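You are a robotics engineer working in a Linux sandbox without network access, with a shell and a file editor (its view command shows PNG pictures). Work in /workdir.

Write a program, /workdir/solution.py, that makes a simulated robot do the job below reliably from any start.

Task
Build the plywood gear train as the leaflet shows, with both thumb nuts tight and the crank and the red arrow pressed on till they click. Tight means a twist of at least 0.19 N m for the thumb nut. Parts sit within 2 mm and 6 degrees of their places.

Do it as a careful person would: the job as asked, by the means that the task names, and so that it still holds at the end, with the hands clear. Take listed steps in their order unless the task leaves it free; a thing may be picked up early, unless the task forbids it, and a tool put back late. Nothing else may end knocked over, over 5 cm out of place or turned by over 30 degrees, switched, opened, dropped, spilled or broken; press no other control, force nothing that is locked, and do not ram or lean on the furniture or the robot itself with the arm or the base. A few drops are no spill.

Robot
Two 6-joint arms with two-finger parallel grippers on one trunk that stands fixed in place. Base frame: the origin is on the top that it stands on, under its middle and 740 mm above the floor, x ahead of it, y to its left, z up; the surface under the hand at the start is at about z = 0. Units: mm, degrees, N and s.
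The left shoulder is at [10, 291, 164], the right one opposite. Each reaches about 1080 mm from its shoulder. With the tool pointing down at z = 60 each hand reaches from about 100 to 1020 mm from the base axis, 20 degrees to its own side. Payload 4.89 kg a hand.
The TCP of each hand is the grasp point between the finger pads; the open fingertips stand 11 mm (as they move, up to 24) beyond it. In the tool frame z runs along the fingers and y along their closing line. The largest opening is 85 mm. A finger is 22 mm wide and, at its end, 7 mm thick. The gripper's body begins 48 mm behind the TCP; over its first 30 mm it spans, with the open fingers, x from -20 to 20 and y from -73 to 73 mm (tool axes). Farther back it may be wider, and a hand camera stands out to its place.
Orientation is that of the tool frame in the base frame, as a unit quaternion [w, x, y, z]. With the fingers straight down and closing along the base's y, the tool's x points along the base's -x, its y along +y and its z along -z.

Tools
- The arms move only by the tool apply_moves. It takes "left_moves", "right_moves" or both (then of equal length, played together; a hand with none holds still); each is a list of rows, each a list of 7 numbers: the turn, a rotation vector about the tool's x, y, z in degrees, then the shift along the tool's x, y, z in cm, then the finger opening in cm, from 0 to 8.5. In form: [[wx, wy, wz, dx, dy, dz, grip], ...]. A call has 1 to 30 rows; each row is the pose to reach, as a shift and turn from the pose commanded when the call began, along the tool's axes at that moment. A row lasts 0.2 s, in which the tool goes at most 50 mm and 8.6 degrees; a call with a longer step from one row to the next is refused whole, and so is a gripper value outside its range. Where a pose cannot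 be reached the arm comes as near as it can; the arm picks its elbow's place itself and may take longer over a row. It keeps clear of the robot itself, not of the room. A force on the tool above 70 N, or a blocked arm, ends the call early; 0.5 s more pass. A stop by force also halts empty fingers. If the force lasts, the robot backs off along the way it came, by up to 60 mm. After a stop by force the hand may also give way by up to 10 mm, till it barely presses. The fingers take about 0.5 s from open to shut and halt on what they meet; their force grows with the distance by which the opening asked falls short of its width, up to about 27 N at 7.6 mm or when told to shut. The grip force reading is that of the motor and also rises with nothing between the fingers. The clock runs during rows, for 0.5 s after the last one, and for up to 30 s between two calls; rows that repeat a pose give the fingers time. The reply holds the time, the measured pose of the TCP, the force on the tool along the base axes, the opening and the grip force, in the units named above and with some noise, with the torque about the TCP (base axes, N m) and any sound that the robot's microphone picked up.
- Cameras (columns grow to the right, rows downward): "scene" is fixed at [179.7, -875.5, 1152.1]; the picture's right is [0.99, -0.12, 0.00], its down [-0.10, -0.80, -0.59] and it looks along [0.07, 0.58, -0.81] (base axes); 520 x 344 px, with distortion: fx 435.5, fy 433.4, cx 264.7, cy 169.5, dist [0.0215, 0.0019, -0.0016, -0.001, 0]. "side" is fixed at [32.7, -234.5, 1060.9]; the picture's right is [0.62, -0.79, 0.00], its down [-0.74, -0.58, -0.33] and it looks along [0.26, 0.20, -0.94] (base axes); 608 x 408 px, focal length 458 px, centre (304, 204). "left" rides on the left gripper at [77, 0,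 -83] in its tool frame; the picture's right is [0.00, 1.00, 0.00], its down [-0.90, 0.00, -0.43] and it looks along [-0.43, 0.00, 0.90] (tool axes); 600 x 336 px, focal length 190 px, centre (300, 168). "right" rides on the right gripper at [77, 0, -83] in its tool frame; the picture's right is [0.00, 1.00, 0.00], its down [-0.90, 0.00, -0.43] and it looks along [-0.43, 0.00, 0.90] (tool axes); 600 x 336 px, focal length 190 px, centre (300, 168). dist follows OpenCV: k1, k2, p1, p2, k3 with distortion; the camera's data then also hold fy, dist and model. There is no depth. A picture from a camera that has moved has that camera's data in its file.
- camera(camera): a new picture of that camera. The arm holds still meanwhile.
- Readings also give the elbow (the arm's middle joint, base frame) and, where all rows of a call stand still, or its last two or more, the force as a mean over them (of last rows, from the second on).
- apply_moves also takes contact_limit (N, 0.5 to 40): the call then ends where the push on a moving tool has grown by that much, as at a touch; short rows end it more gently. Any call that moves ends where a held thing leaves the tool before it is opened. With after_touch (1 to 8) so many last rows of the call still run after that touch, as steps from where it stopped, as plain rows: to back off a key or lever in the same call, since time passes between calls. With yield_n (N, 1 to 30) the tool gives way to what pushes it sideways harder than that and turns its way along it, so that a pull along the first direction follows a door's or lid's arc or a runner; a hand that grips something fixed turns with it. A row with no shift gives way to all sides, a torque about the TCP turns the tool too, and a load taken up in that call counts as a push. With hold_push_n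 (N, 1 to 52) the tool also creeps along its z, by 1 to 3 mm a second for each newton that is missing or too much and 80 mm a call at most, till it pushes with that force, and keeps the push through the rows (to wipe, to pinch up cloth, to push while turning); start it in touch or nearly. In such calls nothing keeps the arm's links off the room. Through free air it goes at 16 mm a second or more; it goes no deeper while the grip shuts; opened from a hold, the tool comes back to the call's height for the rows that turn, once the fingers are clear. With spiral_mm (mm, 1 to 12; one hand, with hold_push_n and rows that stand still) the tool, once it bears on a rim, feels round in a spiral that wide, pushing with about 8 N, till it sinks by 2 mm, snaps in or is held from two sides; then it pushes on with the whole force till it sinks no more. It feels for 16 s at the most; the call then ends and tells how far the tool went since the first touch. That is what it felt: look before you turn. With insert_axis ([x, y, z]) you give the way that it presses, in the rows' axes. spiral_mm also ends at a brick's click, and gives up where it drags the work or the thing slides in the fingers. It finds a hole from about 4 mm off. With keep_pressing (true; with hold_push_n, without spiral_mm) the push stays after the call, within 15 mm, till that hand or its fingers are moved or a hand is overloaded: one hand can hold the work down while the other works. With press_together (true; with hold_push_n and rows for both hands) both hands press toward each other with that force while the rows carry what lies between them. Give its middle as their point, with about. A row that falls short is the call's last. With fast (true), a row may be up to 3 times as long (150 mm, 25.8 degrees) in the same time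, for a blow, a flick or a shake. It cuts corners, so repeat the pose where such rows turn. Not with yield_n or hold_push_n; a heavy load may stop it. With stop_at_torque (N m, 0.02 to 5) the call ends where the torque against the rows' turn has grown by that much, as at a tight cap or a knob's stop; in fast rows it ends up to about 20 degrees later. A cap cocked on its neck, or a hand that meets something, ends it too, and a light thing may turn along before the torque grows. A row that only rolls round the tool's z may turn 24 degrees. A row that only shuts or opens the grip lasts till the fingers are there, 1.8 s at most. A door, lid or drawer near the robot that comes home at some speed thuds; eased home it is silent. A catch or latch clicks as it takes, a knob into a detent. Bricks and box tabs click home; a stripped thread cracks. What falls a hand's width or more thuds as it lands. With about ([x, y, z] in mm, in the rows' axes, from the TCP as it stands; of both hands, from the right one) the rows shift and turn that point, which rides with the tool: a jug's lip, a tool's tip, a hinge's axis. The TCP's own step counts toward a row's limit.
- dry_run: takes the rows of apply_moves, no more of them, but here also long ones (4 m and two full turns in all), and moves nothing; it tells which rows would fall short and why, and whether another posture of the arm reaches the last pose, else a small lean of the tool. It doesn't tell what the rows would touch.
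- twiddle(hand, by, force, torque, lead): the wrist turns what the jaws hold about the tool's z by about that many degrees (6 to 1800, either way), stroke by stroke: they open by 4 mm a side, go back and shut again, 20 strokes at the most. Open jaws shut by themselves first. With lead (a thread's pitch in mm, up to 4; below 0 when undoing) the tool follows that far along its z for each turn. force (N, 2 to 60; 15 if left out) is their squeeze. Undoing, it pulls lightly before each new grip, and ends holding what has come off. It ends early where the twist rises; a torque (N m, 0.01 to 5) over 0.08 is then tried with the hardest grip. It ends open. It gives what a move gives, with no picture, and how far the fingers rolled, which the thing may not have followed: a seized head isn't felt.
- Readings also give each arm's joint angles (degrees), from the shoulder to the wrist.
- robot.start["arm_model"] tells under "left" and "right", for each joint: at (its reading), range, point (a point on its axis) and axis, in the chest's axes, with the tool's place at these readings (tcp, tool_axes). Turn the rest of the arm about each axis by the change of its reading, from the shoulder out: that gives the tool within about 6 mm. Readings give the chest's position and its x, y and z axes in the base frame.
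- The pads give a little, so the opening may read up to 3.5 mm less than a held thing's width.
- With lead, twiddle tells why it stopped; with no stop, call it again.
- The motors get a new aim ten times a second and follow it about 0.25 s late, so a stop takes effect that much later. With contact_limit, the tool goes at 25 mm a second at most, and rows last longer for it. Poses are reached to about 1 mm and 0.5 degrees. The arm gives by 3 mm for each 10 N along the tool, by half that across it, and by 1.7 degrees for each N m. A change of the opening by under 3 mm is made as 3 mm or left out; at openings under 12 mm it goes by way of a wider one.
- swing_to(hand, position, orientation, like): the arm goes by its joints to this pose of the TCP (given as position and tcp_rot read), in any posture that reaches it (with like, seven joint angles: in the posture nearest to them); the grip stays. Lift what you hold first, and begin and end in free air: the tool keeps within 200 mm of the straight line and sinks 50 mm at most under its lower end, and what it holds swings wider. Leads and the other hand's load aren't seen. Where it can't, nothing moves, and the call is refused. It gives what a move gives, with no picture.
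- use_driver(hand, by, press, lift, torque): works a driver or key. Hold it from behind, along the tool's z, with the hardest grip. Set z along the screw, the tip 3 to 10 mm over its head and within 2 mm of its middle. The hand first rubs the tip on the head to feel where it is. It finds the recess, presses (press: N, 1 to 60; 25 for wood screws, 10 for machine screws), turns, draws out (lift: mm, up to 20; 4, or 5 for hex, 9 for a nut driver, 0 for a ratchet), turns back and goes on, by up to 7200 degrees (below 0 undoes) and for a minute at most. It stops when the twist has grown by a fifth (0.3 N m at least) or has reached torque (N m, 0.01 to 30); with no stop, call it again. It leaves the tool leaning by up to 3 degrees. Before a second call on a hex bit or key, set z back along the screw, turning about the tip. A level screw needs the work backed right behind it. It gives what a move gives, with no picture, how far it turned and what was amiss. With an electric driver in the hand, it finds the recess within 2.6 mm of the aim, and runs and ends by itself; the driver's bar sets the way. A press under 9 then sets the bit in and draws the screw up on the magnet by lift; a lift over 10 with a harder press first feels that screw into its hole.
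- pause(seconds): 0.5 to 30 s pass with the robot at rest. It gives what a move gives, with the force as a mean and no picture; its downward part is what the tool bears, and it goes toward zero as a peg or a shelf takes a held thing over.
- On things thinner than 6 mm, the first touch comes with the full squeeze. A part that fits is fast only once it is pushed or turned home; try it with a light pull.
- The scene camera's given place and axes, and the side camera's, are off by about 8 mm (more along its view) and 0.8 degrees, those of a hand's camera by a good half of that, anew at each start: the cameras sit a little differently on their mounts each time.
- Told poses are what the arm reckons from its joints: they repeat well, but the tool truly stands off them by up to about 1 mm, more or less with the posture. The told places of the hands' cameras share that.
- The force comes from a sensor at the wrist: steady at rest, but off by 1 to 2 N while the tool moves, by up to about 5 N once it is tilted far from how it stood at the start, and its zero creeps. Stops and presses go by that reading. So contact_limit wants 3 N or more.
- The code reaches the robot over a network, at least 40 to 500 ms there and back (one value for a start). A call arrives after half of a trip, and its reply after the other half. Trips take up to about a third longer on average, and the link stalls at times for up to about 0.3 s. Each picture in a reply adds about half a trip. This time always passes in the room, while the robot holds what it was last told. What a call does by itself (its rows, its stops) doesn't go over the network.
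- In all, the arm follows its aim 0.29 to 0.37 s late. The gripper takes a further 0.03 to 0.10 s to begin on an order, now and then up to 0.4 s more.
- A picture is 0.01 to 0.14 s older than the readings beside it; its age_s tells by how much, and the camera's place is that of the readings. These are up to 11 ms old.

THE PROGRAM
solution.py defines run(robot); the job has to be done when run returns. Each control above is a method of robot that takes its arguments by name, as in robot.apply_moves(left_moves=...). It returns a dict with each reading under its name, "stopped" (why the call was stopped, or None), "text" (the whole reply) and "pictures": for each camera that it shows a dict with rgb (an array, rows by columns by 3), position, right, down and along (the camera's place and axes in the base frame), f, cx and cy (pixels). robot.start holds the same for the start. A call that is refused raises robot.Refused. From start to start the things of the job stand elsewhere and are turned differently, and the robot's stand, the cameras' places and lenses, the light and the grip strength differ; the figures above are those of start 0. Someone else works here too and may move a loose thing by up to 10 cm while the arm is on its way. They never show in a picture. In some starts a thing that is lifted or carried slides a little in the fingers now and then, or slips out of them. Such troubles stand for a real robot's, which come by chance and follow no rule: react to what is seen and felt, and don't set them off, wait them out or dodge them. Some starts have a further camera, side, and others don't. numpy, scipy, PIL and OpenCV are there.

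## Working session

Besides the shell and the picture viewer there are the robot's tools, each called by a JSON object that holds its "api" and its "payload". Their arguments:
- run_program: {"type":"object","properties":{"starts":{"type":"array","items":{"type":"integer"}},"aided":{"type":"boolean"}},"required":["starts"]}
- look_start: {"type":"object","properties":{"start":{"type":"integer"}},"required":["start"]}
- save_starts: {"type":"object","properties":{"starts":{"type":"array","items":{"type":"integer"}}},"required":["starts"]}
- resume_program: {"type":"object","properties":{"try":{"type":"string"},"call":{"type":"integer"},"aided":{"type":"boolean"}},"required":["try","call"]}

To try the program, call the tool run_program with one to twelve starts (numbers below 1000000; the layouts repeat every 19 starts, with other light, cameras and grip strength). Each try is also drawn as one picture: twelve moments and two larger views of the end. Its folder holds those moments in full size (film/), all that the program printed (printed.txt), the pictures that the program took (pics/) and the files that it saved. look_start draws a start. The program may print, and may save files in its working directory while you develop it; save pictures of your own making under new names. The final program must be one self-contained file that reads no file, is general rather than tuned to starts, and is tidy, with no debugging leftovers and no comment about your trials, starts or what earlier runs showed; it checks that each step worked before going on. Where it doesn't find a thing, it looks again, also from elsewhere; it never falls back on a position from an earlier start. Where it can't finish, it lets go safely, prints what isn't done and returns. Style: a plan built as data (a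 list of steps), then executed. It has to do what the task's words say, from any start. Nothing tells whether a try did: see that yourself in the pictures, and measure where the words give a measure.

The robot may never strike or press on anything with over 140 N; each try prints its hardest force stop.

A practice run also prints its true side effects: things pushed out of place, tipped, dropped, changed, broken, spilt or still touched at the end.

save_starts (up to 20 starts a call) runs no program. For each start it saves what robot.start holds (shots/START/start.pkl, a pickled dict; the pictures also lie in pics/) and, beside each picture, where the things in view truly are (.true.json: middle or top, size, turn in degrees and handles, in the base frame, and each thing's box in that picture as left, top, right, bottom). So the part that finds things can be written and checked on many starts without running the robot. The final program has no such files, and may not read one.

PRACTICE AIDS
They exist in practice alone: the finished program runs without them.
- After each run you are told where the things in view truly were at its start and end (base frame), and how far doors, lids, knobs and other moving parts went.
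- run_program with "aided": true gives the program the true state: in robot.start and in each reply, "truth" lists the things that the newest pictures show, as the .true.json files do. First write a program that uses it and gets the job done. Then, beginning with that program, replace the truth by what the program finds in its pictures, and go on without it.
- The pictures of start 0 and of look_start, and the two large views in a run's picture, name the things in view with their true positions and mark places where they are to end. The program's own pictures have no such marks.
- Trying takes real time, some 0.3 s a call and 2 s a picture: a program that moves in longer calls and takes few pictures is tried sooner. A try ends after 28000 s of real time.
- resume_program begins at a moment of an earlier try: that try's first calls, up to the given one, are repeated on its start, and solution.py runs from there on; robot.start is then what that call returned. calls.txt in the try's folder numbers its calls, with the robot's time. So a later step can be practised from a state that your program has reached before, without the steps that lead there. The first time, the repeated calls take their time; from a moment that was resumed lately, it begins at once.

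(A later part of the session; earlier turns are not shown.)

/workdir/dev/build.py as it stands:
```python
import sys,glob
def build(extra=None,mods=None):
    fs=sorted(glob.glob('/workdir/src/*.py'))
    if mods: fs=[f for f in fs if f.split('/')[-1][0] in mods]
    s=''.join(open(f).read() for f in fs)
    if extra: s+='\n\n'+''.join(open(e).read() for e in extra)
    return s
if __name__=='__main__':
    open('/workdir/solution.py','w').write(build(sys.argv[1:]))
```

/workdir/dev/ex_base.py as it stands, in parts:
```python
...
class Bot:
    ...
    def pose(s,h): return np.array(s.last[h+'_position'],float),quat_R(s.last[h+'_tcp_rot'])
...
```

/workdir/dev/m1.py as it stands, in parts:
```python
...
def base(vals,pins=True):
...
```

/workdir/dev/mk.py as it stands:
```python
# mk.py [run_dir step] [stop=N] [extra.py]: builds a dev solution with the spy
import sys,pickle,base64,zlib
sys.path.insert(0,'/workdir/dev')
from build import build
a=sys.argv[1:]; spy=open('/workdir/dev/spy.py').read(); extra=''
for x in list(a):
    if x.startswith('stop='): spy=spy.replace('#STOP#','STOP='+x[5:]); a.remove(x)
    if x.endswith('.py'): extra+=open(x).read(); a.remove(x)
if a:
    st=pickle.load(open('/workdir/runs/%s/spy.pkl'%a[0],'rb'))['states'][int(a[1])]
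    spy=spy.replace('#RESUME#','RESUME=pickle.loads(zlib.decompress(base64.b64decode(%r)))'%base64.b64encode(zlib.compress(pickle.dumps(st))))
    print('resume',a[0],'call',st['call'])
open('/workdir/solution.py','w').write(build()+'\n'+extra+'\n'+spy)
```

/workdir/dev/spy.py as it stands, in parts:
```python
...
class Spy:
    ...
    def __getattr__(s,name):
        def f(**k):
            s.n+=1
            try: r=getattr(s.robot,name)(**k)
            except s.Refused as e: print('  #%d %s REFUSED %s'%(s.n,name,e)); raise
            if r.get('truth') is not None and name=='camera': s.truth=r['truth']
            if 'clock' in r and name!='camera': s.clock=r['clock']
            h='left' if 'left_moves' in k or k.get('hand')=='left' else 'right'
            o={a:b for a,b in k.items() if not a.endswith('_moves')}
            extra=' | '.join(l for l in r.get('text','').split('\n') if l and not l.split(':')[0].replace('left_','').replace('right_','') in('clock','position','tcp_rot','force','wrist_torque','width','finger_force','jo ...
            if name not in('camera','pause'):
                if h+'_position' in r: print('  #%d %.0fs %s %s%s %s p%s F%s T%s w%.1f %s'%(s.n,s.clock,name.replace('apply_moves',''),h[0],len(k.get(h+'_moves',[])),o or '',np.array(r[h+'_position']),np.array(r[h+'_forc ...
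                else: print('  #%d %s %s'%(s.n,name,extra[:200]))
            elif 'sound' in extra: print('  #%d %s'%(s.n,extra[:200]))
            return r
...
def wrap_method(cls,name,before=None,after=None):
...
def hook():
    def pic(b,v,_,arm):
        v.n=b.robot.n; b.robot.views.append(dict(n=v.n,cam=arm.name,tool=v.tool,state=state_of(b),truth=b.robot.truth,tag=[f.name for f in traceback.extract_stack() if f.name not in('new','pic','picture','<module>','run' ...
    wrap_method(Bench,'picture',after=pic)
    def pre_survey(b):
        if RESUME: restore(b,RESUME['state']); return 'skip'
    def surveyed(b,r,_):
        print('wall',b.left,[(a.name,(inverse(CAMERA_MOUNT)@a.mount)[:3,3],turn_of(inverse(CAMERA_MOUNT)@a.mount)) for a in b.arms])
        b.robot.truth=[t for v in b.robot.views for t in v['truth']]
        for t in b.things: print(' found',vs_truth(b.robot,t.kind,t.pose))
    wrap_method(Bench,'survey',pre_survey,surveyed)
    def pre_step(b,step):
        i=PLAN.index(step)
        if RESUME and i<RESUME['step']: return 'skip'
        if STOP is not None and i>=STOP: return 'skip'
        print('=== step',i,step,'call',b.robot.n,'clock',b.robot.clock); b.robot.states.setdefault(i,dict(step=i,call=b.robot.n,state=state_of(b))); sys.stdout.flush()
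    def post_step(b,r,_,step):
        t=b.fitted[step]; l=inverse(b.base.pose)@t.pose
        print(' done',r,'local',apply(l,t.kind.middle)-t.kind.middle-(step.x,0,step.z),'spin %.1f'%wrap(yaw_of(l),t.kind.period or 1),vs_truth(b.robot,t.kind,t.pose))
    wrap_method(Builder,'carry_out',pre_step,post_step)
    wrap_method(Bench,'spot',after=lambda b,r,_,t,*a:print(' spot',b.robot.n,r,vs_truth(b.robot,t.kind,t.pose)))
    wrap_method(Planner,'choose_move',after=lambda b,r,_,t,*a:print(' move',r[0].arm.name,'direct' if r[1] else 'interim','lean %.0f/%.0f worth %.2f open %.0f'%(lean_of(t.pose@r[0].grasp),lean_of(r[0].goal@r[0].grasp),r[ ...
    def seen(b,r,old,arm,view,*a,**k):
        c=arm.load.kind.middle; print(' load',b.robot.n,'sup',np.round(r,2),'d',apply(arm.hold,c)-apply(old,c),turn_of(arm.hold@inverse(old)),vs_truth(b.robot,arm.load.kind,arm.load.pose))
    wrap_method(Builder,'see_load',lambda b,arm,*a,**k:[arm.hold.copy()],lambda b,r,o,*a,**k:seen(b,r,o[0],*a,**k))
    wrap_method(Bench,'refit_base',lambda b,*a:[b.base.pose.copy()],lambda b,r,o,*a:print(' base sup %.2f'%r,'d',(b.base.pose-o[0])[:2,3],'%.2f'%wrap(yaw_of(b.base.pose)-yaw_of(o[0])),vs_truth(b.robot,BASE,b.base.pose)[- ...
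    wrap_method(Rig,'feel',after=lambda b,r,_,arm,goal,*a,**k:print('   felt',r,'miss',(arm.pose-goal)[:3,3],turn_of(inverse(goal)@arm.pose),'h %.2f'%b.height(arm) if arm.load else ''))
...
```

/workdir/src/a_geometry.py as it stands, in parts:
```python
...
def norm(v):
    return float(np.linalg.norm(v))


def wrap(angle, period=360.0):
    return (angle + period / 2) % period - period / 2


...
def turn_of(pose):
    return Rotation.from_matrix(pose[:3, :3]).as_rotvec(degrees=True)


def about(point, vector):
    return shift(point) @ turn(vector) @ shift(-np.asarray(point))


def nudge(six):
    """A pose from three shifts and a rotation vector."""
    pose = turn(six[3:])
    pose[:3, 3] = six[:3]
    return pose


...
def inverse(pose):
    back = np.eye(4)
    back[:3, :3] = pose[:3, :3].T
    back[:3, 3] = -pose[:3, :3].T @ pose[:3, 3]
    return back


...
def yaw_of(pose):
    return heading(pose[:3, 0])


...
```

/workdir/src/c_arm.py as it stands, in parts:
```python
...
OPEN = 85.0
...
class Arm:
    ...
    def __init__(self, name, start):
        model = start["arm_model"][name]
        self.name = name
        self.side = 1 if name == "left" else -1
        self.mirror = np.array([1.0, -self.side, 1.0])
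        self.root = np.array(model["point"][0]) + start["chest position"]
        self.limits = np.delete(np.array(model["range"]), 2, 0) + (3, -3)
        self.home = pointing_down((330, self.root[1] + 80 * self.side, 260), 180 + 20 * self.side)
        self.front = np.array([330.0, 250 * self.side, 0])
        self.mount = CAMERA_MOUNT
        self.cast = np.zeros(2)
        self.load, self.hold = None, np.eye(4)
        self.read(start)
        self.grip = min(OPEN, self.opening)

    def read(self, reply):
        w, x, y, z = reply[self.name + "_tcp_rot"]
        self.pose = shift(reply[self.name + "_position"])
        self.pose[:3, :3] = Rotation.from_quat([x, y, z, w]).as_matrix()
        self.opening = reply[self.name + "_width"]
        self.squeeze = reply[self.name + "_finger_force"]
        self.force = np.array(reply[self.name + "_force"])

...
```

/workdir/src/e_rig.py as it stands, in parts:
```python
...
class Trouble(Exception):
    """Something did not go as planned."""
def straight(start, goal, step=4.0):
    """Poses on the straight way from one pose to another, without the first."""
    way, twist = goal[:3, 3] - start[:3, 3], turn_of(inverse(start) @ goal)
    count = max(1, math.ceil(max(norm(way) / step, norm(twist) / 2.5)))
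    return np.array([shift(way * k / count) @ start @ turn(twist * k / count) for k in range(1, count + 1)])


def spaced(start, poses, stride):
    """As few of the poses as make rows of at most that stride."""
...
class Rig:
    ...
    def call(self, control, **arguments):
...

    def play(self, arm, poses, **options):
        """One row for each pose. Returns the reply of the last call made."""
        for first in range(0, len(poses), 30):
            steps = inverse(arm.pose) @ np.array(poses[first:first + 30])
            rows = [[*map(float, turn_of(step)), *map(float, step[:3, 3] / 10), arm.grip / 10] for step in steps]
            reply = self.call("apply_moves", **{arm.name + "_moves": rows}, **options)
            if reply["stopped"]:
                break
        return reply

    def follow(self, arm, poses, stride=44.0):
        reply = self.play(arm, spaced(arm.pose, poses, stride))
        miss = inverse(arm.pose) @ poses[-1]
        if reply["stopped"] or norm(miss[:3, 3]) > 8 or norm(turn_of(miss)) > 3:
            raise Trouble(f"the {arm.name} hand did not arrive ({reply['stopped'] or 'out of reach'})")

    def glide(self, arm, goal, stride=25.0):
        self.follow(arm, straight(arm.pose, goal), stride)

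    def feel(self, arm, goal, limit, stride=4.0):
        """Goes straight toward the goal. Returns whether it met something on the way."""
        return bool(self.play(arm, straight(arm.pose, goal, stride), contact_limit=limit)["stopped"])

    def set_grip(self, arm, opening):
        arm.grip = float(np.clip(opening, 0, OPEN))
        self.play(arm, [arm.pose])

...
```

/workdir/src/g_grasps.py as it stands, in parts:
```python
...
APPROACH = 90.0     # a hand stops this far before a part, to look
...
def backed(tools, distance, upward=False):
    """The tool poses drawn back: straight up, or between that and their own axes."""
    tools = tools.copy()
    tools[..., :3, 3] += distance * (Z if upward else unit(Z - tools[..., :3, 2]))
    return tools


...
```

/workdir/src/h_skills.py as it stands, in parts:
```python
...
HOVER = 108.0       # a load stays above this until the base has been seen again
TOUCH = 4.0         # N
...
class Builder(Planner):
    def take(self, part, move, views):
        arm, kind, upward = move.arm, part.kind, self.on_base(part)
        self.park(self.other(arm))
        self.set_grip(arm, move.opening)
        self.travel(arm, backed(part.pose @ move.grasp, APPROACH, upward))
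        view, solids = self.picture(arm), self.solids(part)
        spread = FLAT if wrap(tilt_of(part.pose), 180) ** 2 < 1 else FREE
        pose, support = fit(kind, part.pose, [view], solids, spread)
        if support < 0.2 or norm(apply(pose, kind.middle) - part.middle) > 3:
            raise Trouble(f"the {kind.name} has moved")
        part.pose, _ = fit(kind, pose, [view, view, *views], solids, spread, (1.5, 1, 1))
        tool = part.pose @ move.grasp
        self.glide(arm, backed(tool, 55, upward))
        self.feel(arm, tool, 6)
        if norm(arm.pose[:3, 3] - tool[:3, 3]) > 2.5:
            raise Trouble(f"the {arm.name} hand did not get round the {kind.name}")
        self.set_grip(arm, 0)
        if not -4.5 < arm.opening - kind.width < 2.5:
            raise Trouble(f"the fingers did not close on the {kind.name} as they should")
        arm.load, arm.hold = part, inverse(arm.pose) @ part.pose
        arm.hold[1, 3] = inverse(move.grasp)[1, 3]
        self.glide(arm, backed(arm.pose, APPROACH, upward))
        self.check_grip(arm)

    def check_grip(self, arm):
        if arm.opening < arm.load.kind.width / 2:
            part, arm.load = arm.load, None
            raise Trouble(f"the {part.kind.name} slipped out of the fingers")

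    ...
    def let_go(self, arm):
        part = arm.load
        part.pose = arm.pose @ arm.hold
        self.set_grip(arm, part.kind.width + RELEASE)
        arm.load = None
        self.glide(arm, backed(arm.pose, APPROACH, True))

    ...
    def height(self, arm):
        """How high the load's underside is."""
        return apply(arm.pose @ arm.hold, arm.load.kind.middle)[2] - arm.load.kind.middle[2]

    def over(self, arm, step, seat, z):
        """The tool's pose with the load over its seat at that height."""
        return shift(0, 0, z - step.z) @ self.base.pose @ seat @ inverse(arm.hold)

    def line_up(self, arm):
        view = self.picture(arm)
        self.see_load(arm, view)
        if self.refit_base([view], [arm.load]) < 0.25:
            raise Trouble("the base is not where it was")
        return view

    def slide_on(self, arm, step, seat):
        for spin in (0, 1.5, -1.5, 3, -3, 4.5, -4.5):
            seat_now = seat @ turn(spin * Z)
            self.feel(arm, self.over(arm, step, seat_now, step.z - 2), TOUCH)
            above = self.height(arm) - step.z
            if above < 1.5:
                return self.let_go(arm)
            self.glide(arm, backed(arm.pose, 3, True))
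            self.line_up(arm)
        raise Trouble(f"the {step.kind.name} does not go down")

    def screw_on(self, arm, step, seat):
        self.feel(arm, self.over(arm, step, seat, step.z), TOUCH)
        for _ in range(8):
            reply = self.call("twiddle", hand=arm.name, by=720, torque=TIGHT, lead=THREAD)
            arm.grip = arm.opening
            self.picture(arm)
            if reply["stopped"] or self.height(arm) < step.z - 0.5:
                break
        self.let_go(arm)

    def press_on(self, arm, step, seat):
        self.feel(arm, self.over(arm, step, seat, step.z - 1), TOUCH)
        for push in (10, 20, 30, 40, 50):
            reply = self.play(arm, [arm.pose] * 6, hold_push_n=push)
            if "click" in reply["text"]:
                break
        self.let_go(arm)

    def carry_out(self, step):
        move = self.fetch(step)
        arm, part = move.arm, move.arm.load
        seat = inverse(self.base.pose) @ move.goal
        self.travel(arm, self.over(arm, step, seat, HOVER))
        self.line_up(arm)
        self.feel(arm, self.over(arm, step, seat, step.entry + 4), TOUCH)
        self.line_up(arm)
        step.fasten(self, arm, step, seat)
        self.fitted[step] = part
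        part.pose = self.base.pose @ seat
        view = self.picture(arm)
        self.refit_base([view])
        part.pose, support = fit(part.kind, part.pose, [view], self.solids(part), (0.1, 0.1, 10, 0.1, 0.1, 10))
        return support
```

```bash
cd /workdir; sed -n '/^wall/,$p' runs/009_start23/log.txt | cut -c1-260
```

```text
wall 798.0 [('left', array([-1.08,  0.22,  4.93]), array([ 0.14, -0.06, -0.09])), ('right', array([-3.75,  3.29,  1.62]), array([-0.  , -0.49,  0.19]))]
 found base c[326.47 146.    37.19] yaw -92.4 tilt 0.0 ~err[-0.5 -0.   0.2] yaw -92 tilt 0
 found leaflet c[588.27 196.48 131.41] yaw -94.4 tilt 0.0 ~err[-0.7 -0.5 -1.6] yaw -94 tilt 0
 found bridge board c[ 306.12 -150.59   14.34] yaw -91.0 tilt 0.1 ~err[0.1 0.4 1.3] yaw -91 tilt 0
 found gear board c[311.05 433.13   7.97] yaw 92.8 tilt 0.0 ~err[-1.   0.1 -0. ] yaw -87 tilt 0
 found bridge plate c[ 367.55 -152.3    27.59] yaw 89.1 tilt 0.1 ~err[-0.4 -0.3 -0.4] yaw -91 tilt 0
 found output gear c[223.74 547.17  41.07] yaw -52.1 tilt 0.0 ~err[-0.3  0.2  0.1] yaw 128 tilt 0
 found double gear c[220.76 175.05   7.65] yaw 136.9 tilt 0.0 ~err[-0.2  0.  -0.3] yaw -43 tilt 0
 found double gear c[354.46 445.45  23.35] yaw -74.2 tilt 0.0 ~err[-0.5  0.5 -0.6] yaw -74 tilt 0
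 found drive pinion c[444.44 550.09  34.25] yaw 74.0 tilt 0.0 ~err[-0.6  0.1  0.2] yaw -106 tilt 0
 found arrow c[205.78 -58.83   6.  ] yaw 163.5 tilt 0.0 ~err[-0.2  0.2  0. ] yaw 163 tilt 0
 found crank c[ 291.63 -162.83   26.48] yaw -103.0 tilt 0.0 ~err[ 0.6  0.2 -0.5] yaw -103 tilt 0
 found thumb nut c[ 199.74 -172.58    5.88] yaw -176.1 tilt 0.0 ~err[-0.3 -0.6 -0.1] yaw 50 tilt 0
 found thumb nut c[ 321.66 -326.89    5.88] yaw -124.9 tilt 0.0 ~err[-0.3  0.1 -0.1] yaw -65 tilt 0
 found pillar sleeve c[290.17 -96.92  33.03] yaw 109.9 tilt 178.9 ~err[ 0.2  0.1 -1. ] yaw 27 tilt 0
 found pillar sleeve c[425.65 -80.21  17.67] yaw -159.4 tilt 0.0 ~err[-0.4  0.8 -0.3] yaw -149 tilt 0
 found short spacer c[310.22 519.25  20.49] yaw 52.1 tilt 0.0 ~err[-0.8  0.2 -0.5] yaw 174 tilt 0
 found tall spacer c[289.18 469.28  24.85] yaw 111.8 tilt 0.0 ~err[-0.8  0.3 -0.1] yaw -49 tilt 0
=== step 0 the short spacer on the third axle call 74 clock 113.8
  #75 143s  r7  p[ 329.7 -500.8  261.1] F[ 0.   0.5 -0.2] T[-0.1   0.02 -0.02] w85.2 right joints allow a turn about the tool's z of: [200.0, -150.0] | head pan, tilt: [19.0, 57.1]
  #76 145s  l3  p[335.1 530.  132.1] F[ 0.7 -0.3  1.4] T[0.05 0.08 0.  ] w85.2 left joints allow a turn about the tool's z of: [140.0, -200.0] | head pan, tilt: [19.0, 57.1]
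 spot 78 True short spacer c[310.31 519.4   20.49] yaw 52.1 tilt 0.0 ~err[-0.7  0.4 -0.5] yaw 174 tilt 0
 move left direct lean 0/0 worth 1.71 open 36 goal [325.57 124.71  22.  ] tilt 0
  #79 148s  l1  p[335.  529.9 132. ] F[ 0.7 -0.1  1.2] T[0.   0.09 0.  ] w36.4 left_mean force: [0.64, -0.11, 1.06] | right_mean force: [-0.41, 0.47, -0.17] | left joints allow a turn about the tool's z of: [140.0, -200.0] | head pan, tilt: [19.0, 57.1]
  #80 150s  l7  p[310.2 520.4 131.6] F[ 0.9 -0.3  0.9] T[ 0.04  0.13 -0.02] w36.4 left joints allow a turn about the tool's z of: [100.0, -250.0] | head pan, tilt: [19.0, 57.1]
  #83 152s  l2  p[310.3 518.4  96.4] F[1.2 0.2 1. ] T[-0.04  0.17  0.  ] w36.4 left joints allow a turn about the tool's z of: [100.0, -250.0] | head pan, tilt: [19.0, 57.1]
  #84 156s  l14 {'contact_limit': 6} p[310.1 519.8  41.2] F[0.5 0.1 0.8] T[-0.02  0.05  0.  ] w36.4 left joints allow a turn about the tool's z of: [100.0, -250.0] | head pan, tilt: [19.0, 57.1]
   felt False miss [ 0.1   0.4  -0.22] [ 0.04 -0.36 -0.01] 
  #85 157s  l1  p[310.1 519.8  41.1] F[ 0.8 -0.6  1.2] T[0.09 0.11 0.01] w18.9 left_mean force: [0.72, -0.25, 0.95] | right_mean force: [-0.4, 0.41, -0.23] | left joints allow a turn about the tool's z of: [100.0, -250.0] | head pan, tilt: [19.0, 57.1]
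  #86 159s  l4  p[310.  519.4 131.4] F[1.1 0.2 0.2] T[-0.01  0.15 -0.01] w18.9 left joints allow a turn about the tool's z of: [100.0, -250.0] | head pan, tilt: [19.0, 57.1]
  #87 162s  l11  p[326.6 125.1 131.5] F[0.6 0.7 0.7] T[-0.1   0.08  0.  ] w18.9 left joints allow a turn about the tool's z of: [110.0, -240.0] | head pan, tilt: [19.0, 57.1]
 load 89 sup 0.65 d [-0.66  0.48  0.01] [ 0.01  0.01 -0.01] short spacer c[327.12 124.6  110.52] yaw -17.1 tilt 0.5 ~err[ 0.1 -0.4 -0.5] yaw 113 tilt 1
 base sup 0.63 d [0.11 0.23] 0.07  0.0 ~err[-0.4  0.2  0.3] yaw -92 tilt 0
  #90 166s  l10 {'contact_limit': 4.0} p[326.2 125.6  91.1] F[0.5 0.5 0.7] T[-0.07  0.06  0.  ] w18.9 left joints allow a turn about the tool's z of: [110.0, -240.0] | head pan, tilt: [19.0, 57.1]
   felt False miss [ 0.92 -0.07 -0.35] [ 0.2  -0.03 -0.24] h 65.93
 load 92 sup 0.62 d [ 0.04 -0.03  0.  ] [ 0.   -0.09 -0.  ] short spacer c[326.52 124.88  70.43] yaw -17.6 tilt 0.3 ~err[ 0.5 -0.1 -0.6] yaw 112 tilt 0
 base sup 0.59 d [ 0.24 -0.2 ] -0.00  0.0 ~err[-0.2  0.   0.3] yaw -92 tilt 0
  #93 170s  l12 {'contact_limit': 4.0} p[325.6 124.9  46.7] F[1.  0.6 0.9] T[-0.09  0.12  0.  ] w18.9 left joints allow a turn about the tool's z of: [110.0, -240.0] | head pan, tilt: [19.0, 57.1] | stopped in row 12 (left hand): the force on the tool changed 
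   felt True miss [ 0.03 -0.49  1.46] [-0.38  0.11 -0.25] h 21.53
  #94 171s  l1  p[325.6 124.9  46.6] F[0.9 0.2 0.7] T[-0.03  0.12  0.01] w29.6 left_mean force: [0.84, 0.36, 0.8] | right_mean force: [-0.51, 0.45, -0.27] | left joints allow a turn about the tool's z of: [110.0, -240.0] | head pan, tilt: [19.0, 57.1]
  #95 173s  l4  p[325.4 125.2 136.5] F[0.8 0.3 0.1] T[-0.04  0.11 -0.01] w29.6 left joints allow a turn about the tool's z of: [110.0, -240.0] | head pan, tilt: [19.0, 57.1]
 base sup 0.60 d [-0.14  0.15] -0.01  0.0 ~err[-0.3  0.1  0.3] yaw -92 tilt 0
 done 0.5998604309598772 local [ 0.   -0.   -0.26] spin 0.0 short spacer c[325.81 124.87  26.31] yaw -17.4 tilt 0.0 ~err[-0.2 -0.1 -0.7] yaw 112 tilt 0
=== step 1 the tall spacer on the fourth axle call 97 clock 174.0
  #98 177s  l9  p[290.1 442.3 136.3] F[0.9 0.4 0.5] T[-0.05  0.11  0.01] w29.6 left joints allow a turn about the tool's z of: [40.0, -300.0] | head pan, tilt: [19.0, 57.1]
 spot 100 True tall spacer c[289.57 469.32  24.87] yaw 111.8 tilt 0.0 ~err[-0.4  0.3 -0.1] yaw -49 tilt 0
 move left direct lean 10/10 worth 1.76 open 36 goal [324.06  82.31  22.04] tilt 0
  #101 180s  l1  p[290.3 442.5 136.3] F[0.6 0.2 0.1] T[-0.04  0.07  0.  ] w35.6 left_mean force: [0.71, 0.21, 0.16] | right_mean force: [-0.49, 0.46, -0.27] | left joints allow a turn about the tool's z of: [40.0, -300.0] | head pan, tilt: [19.0, 57.1]
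  #102 182s  l10  p[299.8 465.2 134.1] F[ 0.4 -0.5  0.4] T[ 0.07  0.03 -0.01] w35.6 left joints allow a turn about the tool's z of: [110.0, -230.0] | head pan, tilt: [19.0, 57.1]
  #105 185s  l2  p[296.6 466.2  98.5] F[0.8 0.1 0.5] T[-0.01  0.08  0.02] w35.6 left joints allow a turn about the tool's z of: [110.0, -230.0] | head pan, tilt: [19.0, 57.1]
  #106 188s  l14 {'contact_limit': 6} p[293.  468.1  44.4] F[ 0.2 -0.3  0.6] T[0.04 0.02 0.01] w35.6 left joints allow a turn about the tool's z of: [110.0, -230.0] | head pan, tilt: [19.0, 57.1]
   felt False miss [ 0.35 -0.    0.26] [-0.09 -0.14  0.06] 
  #107 190s  l1  p[292.9 468.2  44.2] F[ 0.4 -0.4  0.6] T[0.06 0.04 0.01] w18.9 left_mean force: [0.3, -0.24, 0.73] | right_mean force: [-0.46, 0.43, -0.24] | left joints allow a turn about the tool's z of: [110.0, -230.0] | head pan, tilt: [19.0, 57.1]
  #108 191s  l4  p[300.2 464.9 134. ] F[ 0.5 -0.1  0.2] T[ 0.01  0.06 -0.01] w18.9 left joints allow a turn about the tool's z of: [110.0, -230.0] | head pan, tilt: [19.0, 57.1]
  #109 195s  l15  p[323.   86.  136.7] F[1.  0.2 0.6] T[-0.01  0.12 -0.02] w18.9 left joints allow a turn about the tool's z of: [290.0, -50.0] | head pan, tilt: [19.0, 57.1]
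 load 111 sup 0.5 d [-1.41  0.25 -0.03] [-0.    0.06 -0.03] tall spacer c[322.85  84.15 117.15] yaw -137.7 tilt 0.3 ~err[-0.2  0.2  0.1] yaw 68 tilt 0
 base sup 0.49 d [-0.34  0.39] 0.06  0.1 ~err[-0.6  0.5  0.3] yaw -92 tilt 0
  #112 199s  l12 {'contact_limit': 4.0} p[324.2  84.9  90.8] F[1.  0.3 0.2] T[-0.04  0.13 -0.02] w18.9 left joints allow a turn about the tool's z of: [290.0, -50.0] | head pan, tilt: [19.0, 57.1]
   felt False miss [ 0.    0.06 -0.47] [ 0.02 -0.25 -0.03] h 62.32
 load 114 sup 0.53 d [-0.01 -0.06 -0.03] [-0.01  0.06 -0.17] tall spacer c[323.98  82.84  71.55] yaw -137.1 tilt 0.2 ~err[-0.  -0.2 -0.5] yaw 68 tilt 0
 base sup 0.49 d [-0.16 -0.03] -0.03  0.1 ~err[-0.8  0.5  0.3] yaw -92 tilt 0
  #115 202s  l11 {'contact_limit': 4.0} p[324.5  84.7  86.4] F[0.2 0.8 0.3] T[-0.11  0.12 -0.02] w18.9 left joints allow a turn about the tool's z of: [290.0, -50.0] | head pan, tilt: [19.0, 57.1] | stopped in row 3 (left hand): the force on the tool changed b
   felt True miss [ 0.55 -0.07 37.85] [ 0.03 -0.18 -0.23] h 57.95
  #116 203s  l1  p[324.3  84.7  89.2] F[0.8 0.8 0.4] T[-0.11  0.09 -0.01] w18.9 left joints allow a turn about the tool's z of: [290.0, -50.0] | head pan, tilt: [19.0, 57.1]
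 load 118 sup 0.52 d [ 0.   -0.04 -0.03] [-0.01  0.05 -0.16] tall spacer c[324.02  82.54  69.87] yaw -137.0 tilt 0.1 ~err[ 0.   0.5 -0.1] yaw 68 tilt 0
 base sup 0.50 d [-0.09 -0.08] -0.02  0.1 ~err[-0.9  0.4  0.3] yaw -92 tilt 0
  #119 205s  l11 {'contact_limit': 4.0} p[324.6  84.7  86.4] F[ 0.6  0.2 -0.2] T[-0.03  0.08 -0.02] w18.9 left joints allow a turn about the tool's z of: [290.0, -50.0] | head pan, tilt: [19.0, 57.1] | stopped in row 3 (left hand): the force on the tool change
   felt True miss [ 0.85  0.03 37.89] [-0.05 -0.12  1.1 ] h 57.97
  #120 206s  l1  p[324.4  84.7  89.5] F[0.9 0.5 0.3] T[-0.07  0.11 -0.02] w18.9 left joints allow a turn about the tool's z of: [290.0, -50.0] | head pan, tilt: [19.0, 57.1]
 load 122 sup 0.53 d [-0.03 -0.   -0.02] [-0.01  0.   -0.15] tall spacer c[324.12  82.57  70.09] yaw -136.8 tilt 0.1 ~err[0.1 0.6 0.1] yaw 68 tilt 0
 base sup 0.52 d [0.35 0.01] -0.09  0.1 ~err[-0.5  0.4  0.2] yaw -92 tilt 0
  #123 211s  l11 {'contact_limit': 4.0} p[324.2  84.5  50.1] F[ 1.  -0.3  1.1] T[ 0.08  0.15 -0.02] w18.9 left joints allow a turn about the tool's z of: [290.0, -60.0] | head pan, tilt: [19.0, 57.1] | stopped in row 11 (left hand): the force on the tool chang
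   felt True miss [ 0.09 -0.12  1.71] [-0.03 -0.1  -0.11] h 21.69
  #124 212s  l1  p[324.2  84.5  50. ] F[ 0.7 -0.4  0.5] T[0.06 0.08 0.  ] w29.6 left_mean force: [0.9, -0.33, 0.67] | right_mean force: [-0.54, 0.43, -0.21] | left joints allow a turn about the tool's z of: [290.0, -60.0] | head pan, tilt: [19.0, 57.1]
  #125 213s  l4  p[324.   84.7 140.4] F[ 0.8 -0.3 -0.2] T[ 0.05  0.09 -0.03] w29.6 left joints allow a turn about the tool's z of: [290.0, -60.0] | head pan, tilt: [19.0, 57.1]
 base sup 0.45 d [-0.02 -0.09] 0.10  0.1 ~err[-0.5  0.3  0.3] yaw -92 tilt 0
 done 0.659860678301343 local [ 0.01 -0.01  0.09] spin -0.0 tall spacer c[323.86  82.48  31.15] yaw -137.3 tilt 0.1 ~err[-0.1  0.5  0.2] yaw 66 tilt 0
=== step 2 the drive pinion on the first axle call 127 clock 214.4
  #128 218s  l13  p[443.1 574.7 156.9] F[ 0.7 -0.1  0.6] T[0.03 0.09 0.  ] w29.6 left joints allow a turn about the tool's z of: [220.0, -130.0] | head pan, tilt: [19.0, 57.1]
 spot 130 True drive pinion c[444.58 550.05  34.24] yaw 74.4 tilt 0.0 ~err[-0.4  0.   0.2] yaw -106 tilt 0
 move left direct lean 0/0 worth 2.33 open 30 goal [329.07 210.19  22.16] tilt 0
  #131 222s  l1  p[443.1 574.5 157. ] F[ 0.6 -0.5  0.3] T[ 0.07  0.09 -0.01] w29.6 left_mean force: [0.81, -0.24, 0.43] | right_mean force: [-0.5, 0.42, -0.2] | left joints allow a turn about the tool's z of: [220.0, -130.0] | head pan, tilt: [19.0, 57.1]
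  #132 223s  l2  p[444.7 550.  139.4] F[ 0.7 -0.2  0.6] T[0.01 0.1  0.  ] w29.6 left joints allow a turn about the tool's z of: [210.0, -130.0] | head pan, tilt: [19.0, 57.1]
  #135 226s  l2  p[444.3 550.  104.2] F[1.4 0.1 0.6] T[-0.02  0.2   0.01] w29.6 left joints allow a turn about the tool's z of: [210.0, -130.0] | head pan, tilt: [19.0, 57.1]
  #136 229s  l14 {'contact_limit': 6} p[444.6 550.2  49.1] F[0.5 0.9 1.2] T[-0.12  0.06 -0.01] w29.6 left joints allow a turn about the tool's z of: [210.0, -130.0] | head pan, tilt: [19.0, 57.1]
   felt False miss [ 0.25  0.14 -0.05] [ 0.07  0.11 -0.33] 
  #137 230s  l1  p[444.6 550.2  49.1] F[0.6 0.5 1.7] T[-0.08  0.06 -0.01] w14.0 left_mean force: [0.55, 0.55, 1.55] | right_mean force: [-0.47, 0.4, -0.24] | left joints allow a turn about the tool's z of: [210.0, -130.0] | head pan, tilt: [19.0, 57.1]
  #138 232s  l4  p[444.4 550.2 139.2] F[ 0.6  0.5 -0.4] T[-0.07  0.09 -0.01] w14.0 left joints allow a turn about the tool's z of: [210.0, -130.0] | head pan, tilt: [19.0, 57.1]
  #139 237s  l22  p[327.5 210.1 157. ] F[1.2 0.2 0.5] T[-0.02  0.16  0.  ] w14.0 left joints allow a turn about the tool's z of: [90.0, -250.0] | head pan, tilt: [19.0, 57.1]
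 load 141 sup 0.47 d [-0.08  0.35  0.01] [ 0.01 -0.01  0.21] drive pinion c[327.94 210.44 142.35] yaw -92.5 tilt 0.2 ~err[-0.1  0.4 -0.6] yaw 87 tilt 0
 base sup 0.63 d [0.22 0.11] 0.06  0.1 ~err[-0.3  0.4  0.4] yaw -92 tilt 0
  #142 242s  l15 {'contact_limit': 4.0} p[328.9 209.9 100.1] F[0.7 0.2 1.2] T[-0.02  0.09  0.  ] w14.0 left joints allow a turn about the tool's z of: [90.0, -250.0] | head pan, tilt: [19.0, 57.1]
   felt False miss [-0.09 -0.26  0.59] [ 0.01 -0.01  0.2 ] h 51.00
 load 144 sup 0.47 d [-0.03  0.05  0.02] [ 0.03  0.01 -0.02] drive pinion c[329.19 210.    85.23] yaw -92.5 tilt 0.3 ~err[0.2 0.  0.2] yaw 87 tilt 0
 base sup 0.63 d [ 0.07 -0.06] -0.04  0.1 ~err[-0.2  0.4  0.3] yaw -92 tilt 0
  #145 246s  l8 {'contact_limit': 4.0} p[329.5 210.   70.7] F[1.2 0.8 1.6] T[-0.1   0.16  0.  ] w14.0 left joints allow a turn about the tool's z of: [90.0, -250.0] | head pan, tilt: [19.0, 57.1] | stopped in row 8 (left hand): the force on the tool changed by
   felt True miss [ 0.43 -0.13  1.43] [0.05 0.01 0.14] h 21.59
  #146 247s  l1  p[329.6 210.   70.7] F[1.4 0.4 1.5] T[-0.07  0.19  0.  ] w24.1 left_mean force: [1.41, 0.28, 1.1] | right_mean force: [-0.4, 0.39, -0.18] | left joints allow a turn about the tool's z of: [90.0, -250.0] | head pan, tilt: [19.0, 57.1]
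  #147 248s  l4  p[328.9 210.3 161. ] F[ 0.9  0.6 -0.3] T[-0.08  0.12 -0.01] w24.1 left joints allow a turn about the tool's z of: [90.0, -250.0] | head pan, tilt: [19.0, 57.1]
 base sup 0.62 d [-0.09  0.03] 0.03  0.1 ~err[-0.3  0.4  0.5] yaw -92 tilt 0
 done 0.514819462588313 local [ 0.   -0.02  0.32] spin -0.0 drive pinion c[329.25 210.28  56.86] yaw -92.3 tilt 0.1 ~err[0.2 0.3 0.9] yaw 87 tilt 0
=== step 3 the double gear on the second axle call 149 clock 249.6
  #150 251s  l4  p[221.2 149.5 128.2] F[1.2 0.1 0.6] T[-0.02  0.15 -0.01] w24.1 left joints allow a turn about the tool's z of: [110.0, -230.0] | head pan, tilt: [19.0, 57.1]
 spot 152 True double gear c[220.83 174.93   7.71] yaw 136.9 tilt 0.0 ~err[-0.2 -0.1 -0.3] yaw -43 tilt 0
 move left direct lean 0/0 worth 2.24 open 50 goal [327.51 167.72  22.28] tilt 0
  #153 254s  l1  p[221.3 149.6 128.1] F[ 1.1 -0.4  1.3] T[ 0.05  0.13 -0.01] w50.1 left_mean force: [1.13, -0.2, 1.03] | right_mean force: [-0.52, 0.41, -0.17] | left joints allow a turn about the tool's z of: [110.0, -230.0] | head pan, tilt: [19.0, 57.1]
  #154 256s  l7  p[221.6 175.  120.6] F[ 0.3 -0.6  1.1] T[0.09 0.03 0.  ] w50.1 left joints allow a turn about the tool's z of: [160.0, -190.0] | head pan, tilt: [19.0, 57.1]
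  #157 259s  l2  p[219.7 175.4  86.3] F[1.  0.1 0.5] T[-0.01  0.12  0.01] w49.7 left joints allow a turn about the tool's z of: [160.0, -180.0] | head pan, tilt: [19.0, 57.1]
  #158 262s  l14 {'contact_limit': 6} p[221.3 175.2  30.7] F[1.  0.1 1.5] T[-0.02  0.14  0.  ] w49.7 left joints allow a turn about the tool's z of: [160.0, -180.0] | head pan, tilt: [19.0, 57.1]
   felt False miss [ 0.45  0.05 -0.28] [ 0.24  0.02 -0.07] 
  #159 264s  l1  p[221.3 175.2  30.6] F[1.2 0.2 1.6] T[-0.02  0.15  0.  ] w0.0 left_mean force: [1.18, 0.2, 1.42] | right_mean force: [-0.55, 0.41, -0.23] | left joints allow a turn about the tool's z of: [160.0, -180.0] | head pan, tilt: [19.0, 57.1]
TROUBLE in carry_out : the fingers did not close on the double gear as they should
Traceback (most recent call last):
  File "solution.py", line 1818, in run
    try: _run(spy)
         ~~~~^^^^^
  File "solution.py", line 1728, in run
    builder.carry_out(step)
    ~~~~~~~~~~~~~~~~~^^^^^^
  File "solution.py", line 1778, in new
    try: r=old(self,*a,**k)
           ~~~^^^^^^^^^^^^^
  File "solution.py", line 1687, in carry_out
    move = self.fetch(step)
  File "solution.py", line 1636, in fetch
    self.take(part, move, views)
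    ~~~~~~~~~^^^^^^^^^^^^^^^^^^^
  File "solution.py", line 1593, in take
    raise Trouble(f"the fingers did not close on the {kind.name} as they should")
<run_path>.Trouble: the fingers did not close on the double gear as they should
END clock 263.5 cpu 35
```

```bash
cd /workdir && python - <<'E'
p='/workdir/src/c_arm.py'
s=open(p).read()
s=s.replace('''        self.grip = min(OPEN, self.opening)
''','''        self.aim, self.grip = self.pose, min(OPEN, self.opening)
''')
open(p,'w').write(s)

p='/workdir/src/e_rig.py'
s=open(p).read()
a=s.index('    def play('); b=s.index('    def follow(')
s=s[:a]+'''    def play(self, arm, poses, **options):
        """One row for each pose. Rows count from the arm's last aim, which its readings only scatter round."""
        for first in range(0, len(poses), 30):
            goals = np.array(poses[first:first + 30])
            rows = [[*map(float, turn_of(step)), *map(float, step[:3, 3] / 10), arm.grip / 10]
                    for step in inverse(arm.aim) @ goals]
            reply = self.call("apply_moves", **{arm.name + "_moves": rows}, **options)
            miss = inverse(goals[-1]) @ arm.pose
            lost = reply["stopped"] or "hold_push_n" in options or norm(miss[:3, 3]) > 2.5
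            trust = 1 if lost else 0.6 if options else 0.15
            arm.aim = goals[-1] @ nudge(trust * np.r_[miss[:3, 3], turn_of(miss)])
            if reply["stopped"]:
                break
        return reply

'''+s[b:]
s=s.replace('''        reply = self.play(arm, spaced(arm.pose, poses, stride))''','''        reply = self.play(arm, spaced(arm.aim, poses, stride))''')
s=s.replace('''        self.follow(arm, straight(arm.pose, goal), stride)

    def feel(self, arm, goal, limit, stride=4.0):
        """Goes straight toward the goal. Returns whether it met something on the way."""
        return bool(self.play(arm, straight(arm.pose, goal, stride), contact_limit=limit)["stopped"])
''','''        self.follow(arm, straight(arm.aim, goal), stride)

    def feel(self, arm, goal, limit, via=None):
        """Goes slowly toward the goal. Returns whether it met something on the way."""
        corners = [arm.aim, goal] if via is None else [arm.aim, via, goal]
        poses = np.vstack([straight(a, b) for a, b in zip(corners, corners[1:])])
        return bool(self.play(arm, poses, contact_limit=limit)["stopped"])
''')
s=s.replace("        self.play(arm, [arm.pose])","        self.play(arm, [arm.aim])")
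open(p,'w').write(s)

p='/workdir/src/h_skills.py'
s=open(p).read()
s=s.replace('''        self.glide(arm, backed(tool, 55, upward))
        self.feel(arm, tool, 6)
        if norm(arm.pose[:3, 3] - tool[:3, 3]) > 2.5:
            raise Trouble(f"the {arm.name} hand did not get round the {kind.name}")
        self.set_grip(arm, 0)
        if not -4.5 < arm.opening - kind.width < 2.5:
            raise Trouble(f"the fingers did not close on the {kind.name} as they should")
        arm.load, arm.hold = part, inverse(arm.pose) @ part.pose
        arm.hold[1, 3] = inverse(move.grasp)[1, 3]
        self.glide(arm, backed(arm.pose, APPROACH, upward))
        self.check_grip(arm)
''','''        self.feel(arm, tool, 6, backed(tool, APPROACH - 10, upward))
        if norm(arm.pose[:3, 3] - tool[:3, 3]) < 2.5:
            self.set_grip(arm, 0)
            if -4.5 < arm.opening - kind.width < 2.5:
                arm.load, arm.hold = part, inverse(arm.pose) @ part.pose
                arm.hold[1, 3] = inverse(move.grasp)[1, 3]
            elif arm.opening > 2:
                self.set_grip(arm, move.opening)
        self.glide(arm, backed(tool, APPROACH, upward))
        if not arm.load:
            raise Trouble(f"the fingers did not close on the {kind.name} as they should")
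        self.check_grip(arm)
''')
s=s.replace("self.glide(arm, backed(arm.pose, APPROACH, True))","self.glide(arm, backed(arm.aim, APPROACH, True))")
a=s.index('    def slide_on('); b=s.index('    def screw_on(')
s=s[:a]+'''    def enter(self, arm, step, seat):
        """Gets the load's bore over its pin."""
        self.feel(arm, self.over(arm, step, seat, step.entry - 4), 10, self.over(arm, step, seat, step.entry + 2.5))
        if self.height(arm) > step.entry - 2.5:
            self.play(arm, [arm.aim] * 3, hold_push_n=8, spiral_mm=4, insert_axis=list(map(float, -arm.pose[2, :3])))

    def slide_on(self, arm, step, seat):
        self.enter(arm, step, seat)
        for spin in (0, 1.5, -1.5, 3, -3, 4.5, -4.5):
            turned = about((arm.aim @ arm.hold)[:3, 3], wrap(spin + yaw_of(self.base.pose @ seat) - yaw_of(arm.aim @ arm.hold)) * Z) @ arm.aim
            self.feel(arm, backed(turned, step.z - 2 - self.height(arm), True), 6, turned)
            above = self.height(arm) - step.z
            if above < 1.5:
                return self.let_go(arm)
            self.glide(arm, backed(arm.aim, 2, True))
            self.line_up(arm)
        raise Trouble(f"the {step.kind.name} does not go down")

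'''+s[b:]
s=s.replace("            arm.grip = arm.opening\n","            arm.aim, arm.grip = arm.pose, arm.opening\n")
s=s.replace("[arm.pose] * 6, hold_push_n","[arm.aim] * 6, hold_push_n")
s=s.replace('''    def carry_out(self, step):
        move''','''    def carry_out(self, step):
        for _ in range(4):
            try:
                return self.attempt(step)
            except Trouble as trouble:
                last = trouble
                if any(arm.load for arm in self.arms):
                    raise
        raise last

    def attempt(self, step):
        move''')
s=s.replace("step.entry + 4), TOUCH)","step.entry + 6), TOUCH, self.over(arm, step, seat, HOVER - 3))")
open(p,'w').write(s)

p='/workdir/dev/spy.py'
s=open(p).read()
s=s.replace("""'chest axes','truth'))""","""'chest axes','truth','mean force','head pan, tilt') and 'joints allow' not in l)""")
s=s.replace("""p%s F%s T%s w%.1f %s'%(s.n,s.clock,name.replace('apply_moves',''),h[0],len(k.get(h+'_moves',[])),o or '',np.array(r[h+'_position']),np.array(r[h+'_force']),np.array(r[h+'_wrist_torque']),r[h+'_width'],extra[:420]))""",
"""p%s %s w%.1f %s'%(s.n,s.clock,name.replace('apply_moves',''),h[0],len(k.get(h+'_moves',[])),' '.join('%s=%s'%(a[:7],np.round(b,2) if not isinstance(b,str) else b) for a,b in o.items()),np.array(r[h+'_position']),'F%s T%s'%(np.array(r[h+'_force']),np.array(r[h+'_wrist_torque'])) if extra else '',r[h+'_width'],extra[:520]))""")
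s=s.replace("    wrap_method(Builder,'carry_out',pre_step,post_step)\n","    wrap_method(Builder,'carry_out',pre_step,post_step); wrap_method(Builder,'attempt')\n")
open(p,'w').write(s)
E
python dev/mk.py 009_start23 3
```

```text
resume 009_start23 call 149
```

{"api": "resume_program", "payload": {"try": "009_start23", "call": 149, "aided": true}}

```text
start 23: the program ran to its end; ended at 505 s after 144 calls; force stops 0; side effects: none; picture: runs/010_start23/film.png
truly, at the start (base frame, mm): gear train base middle [327.0, 146.0, 37.0], turned -92.0 degrees; drive pinion middle [445.0, 550.0, 34.0], turned -106.0 degrees; double gear middle [355.0, 445.0, 24.0], turned -74.0 degrees; double gear middle [221.0, 175.0, 8.0], turned -43.0 degrees; output gear middle [224.0, 547.0, 41.0], turned 128.0 degrees; short spacer middle [311.0, 519.0, 21.0], turned 174.0 degrees; tall spacer middle [290.0, 469.0, 25.0], turned -49.0 degrees; pillar sleeve middle [426.0, -81.0, 18.0], turned -149.0 degrees; pillar sleeve middle [290.0, -97.0, 34.0], turned 27.0 degrees; bridge plate middle [368.0, -152.0, 28.0], turned -91.0 degrees; thumb nut middle [322.0, -327.0, 6.0], turned -65.0 degrees; thumb nut middle [200.0, -172.0, 6.0], turned 50.0 degrees; crank middle [291.0, -163.0, 27.0], turned -103.0 degrees; arrow middle [206.0, -59.0, 6.0], turned 163.0 degrees; gear train leaflet middle [589.0, 197.0, 133.0], turned -94.0 degrees; bridge parts board middle [306.0, -151.0, 13.0], turned -91.0 degrees
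truly, at the end (base frame, mm): gear train base middle [327.0, 146.0, 37.0], turned -92.0 degrees; drive pinion middle [329.0, 210.0, 56.0], turned 87.0 degrees; double gear middle [326.0, 125.0, 39.0], turned -92.0 degrees; double gear middle [328.0, 167.0, 30.0], turned 88.0 degrees; output gear middle [324.0, 83.0, 65.0], turned -53.0 degrees; short spacer middle [326.0, 125.0, 27.0], turned 112.0 degrees; tall spacer middle [324.0, 82.0, 31.0], turned 66.0 degrees; pillar sleeve middle [331.0, 258.0, 38.0], turned -70.0 degrees; pillar sleeve middle [290.0, -97.0, 34.0], turned 27.0 degrees; bridge plate middle [368.0, -152.0, 28.0], turned -91.0 degrees; thumb nut middle [322.0, -327.0, 6.0], turned -65.0 degrees; thumb nut middle [200.0, -172.0, 6.0], turned 50.0 degrees; crank middle [291.0, -163.0, 27.0], turned -103.0 degrees; arrow middle [206.0, -59.0, 6.0], turned 163.0 degrees; bridge parts board middle [306.0, -151.0, 13.0], turned -91.0 degrees; gear parts board middle [312.0, 433.0, 8.0], turned -87.0 degrees
EXC Trouble('the pillar sleeve has moved')
['=== step 7 the pillar sleeve on the second post call 265 clock 465.7'] ['TROUBLE in attempt : the fingers did not close on the double gear as they should', 'TROUBLE in attempt : the pillar sleeve has moved', 'TROUBLE in attempt : the pillar sleeve has moved', 'TROUBLE in attempt : the pillar sleeve has moved', 'TROUBLE in attempt : the pillar sleeve has moved', 'TROUBLE in carry_out : the pillar sleeve has moved', 'END clock 504.4 cpu 11']
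```

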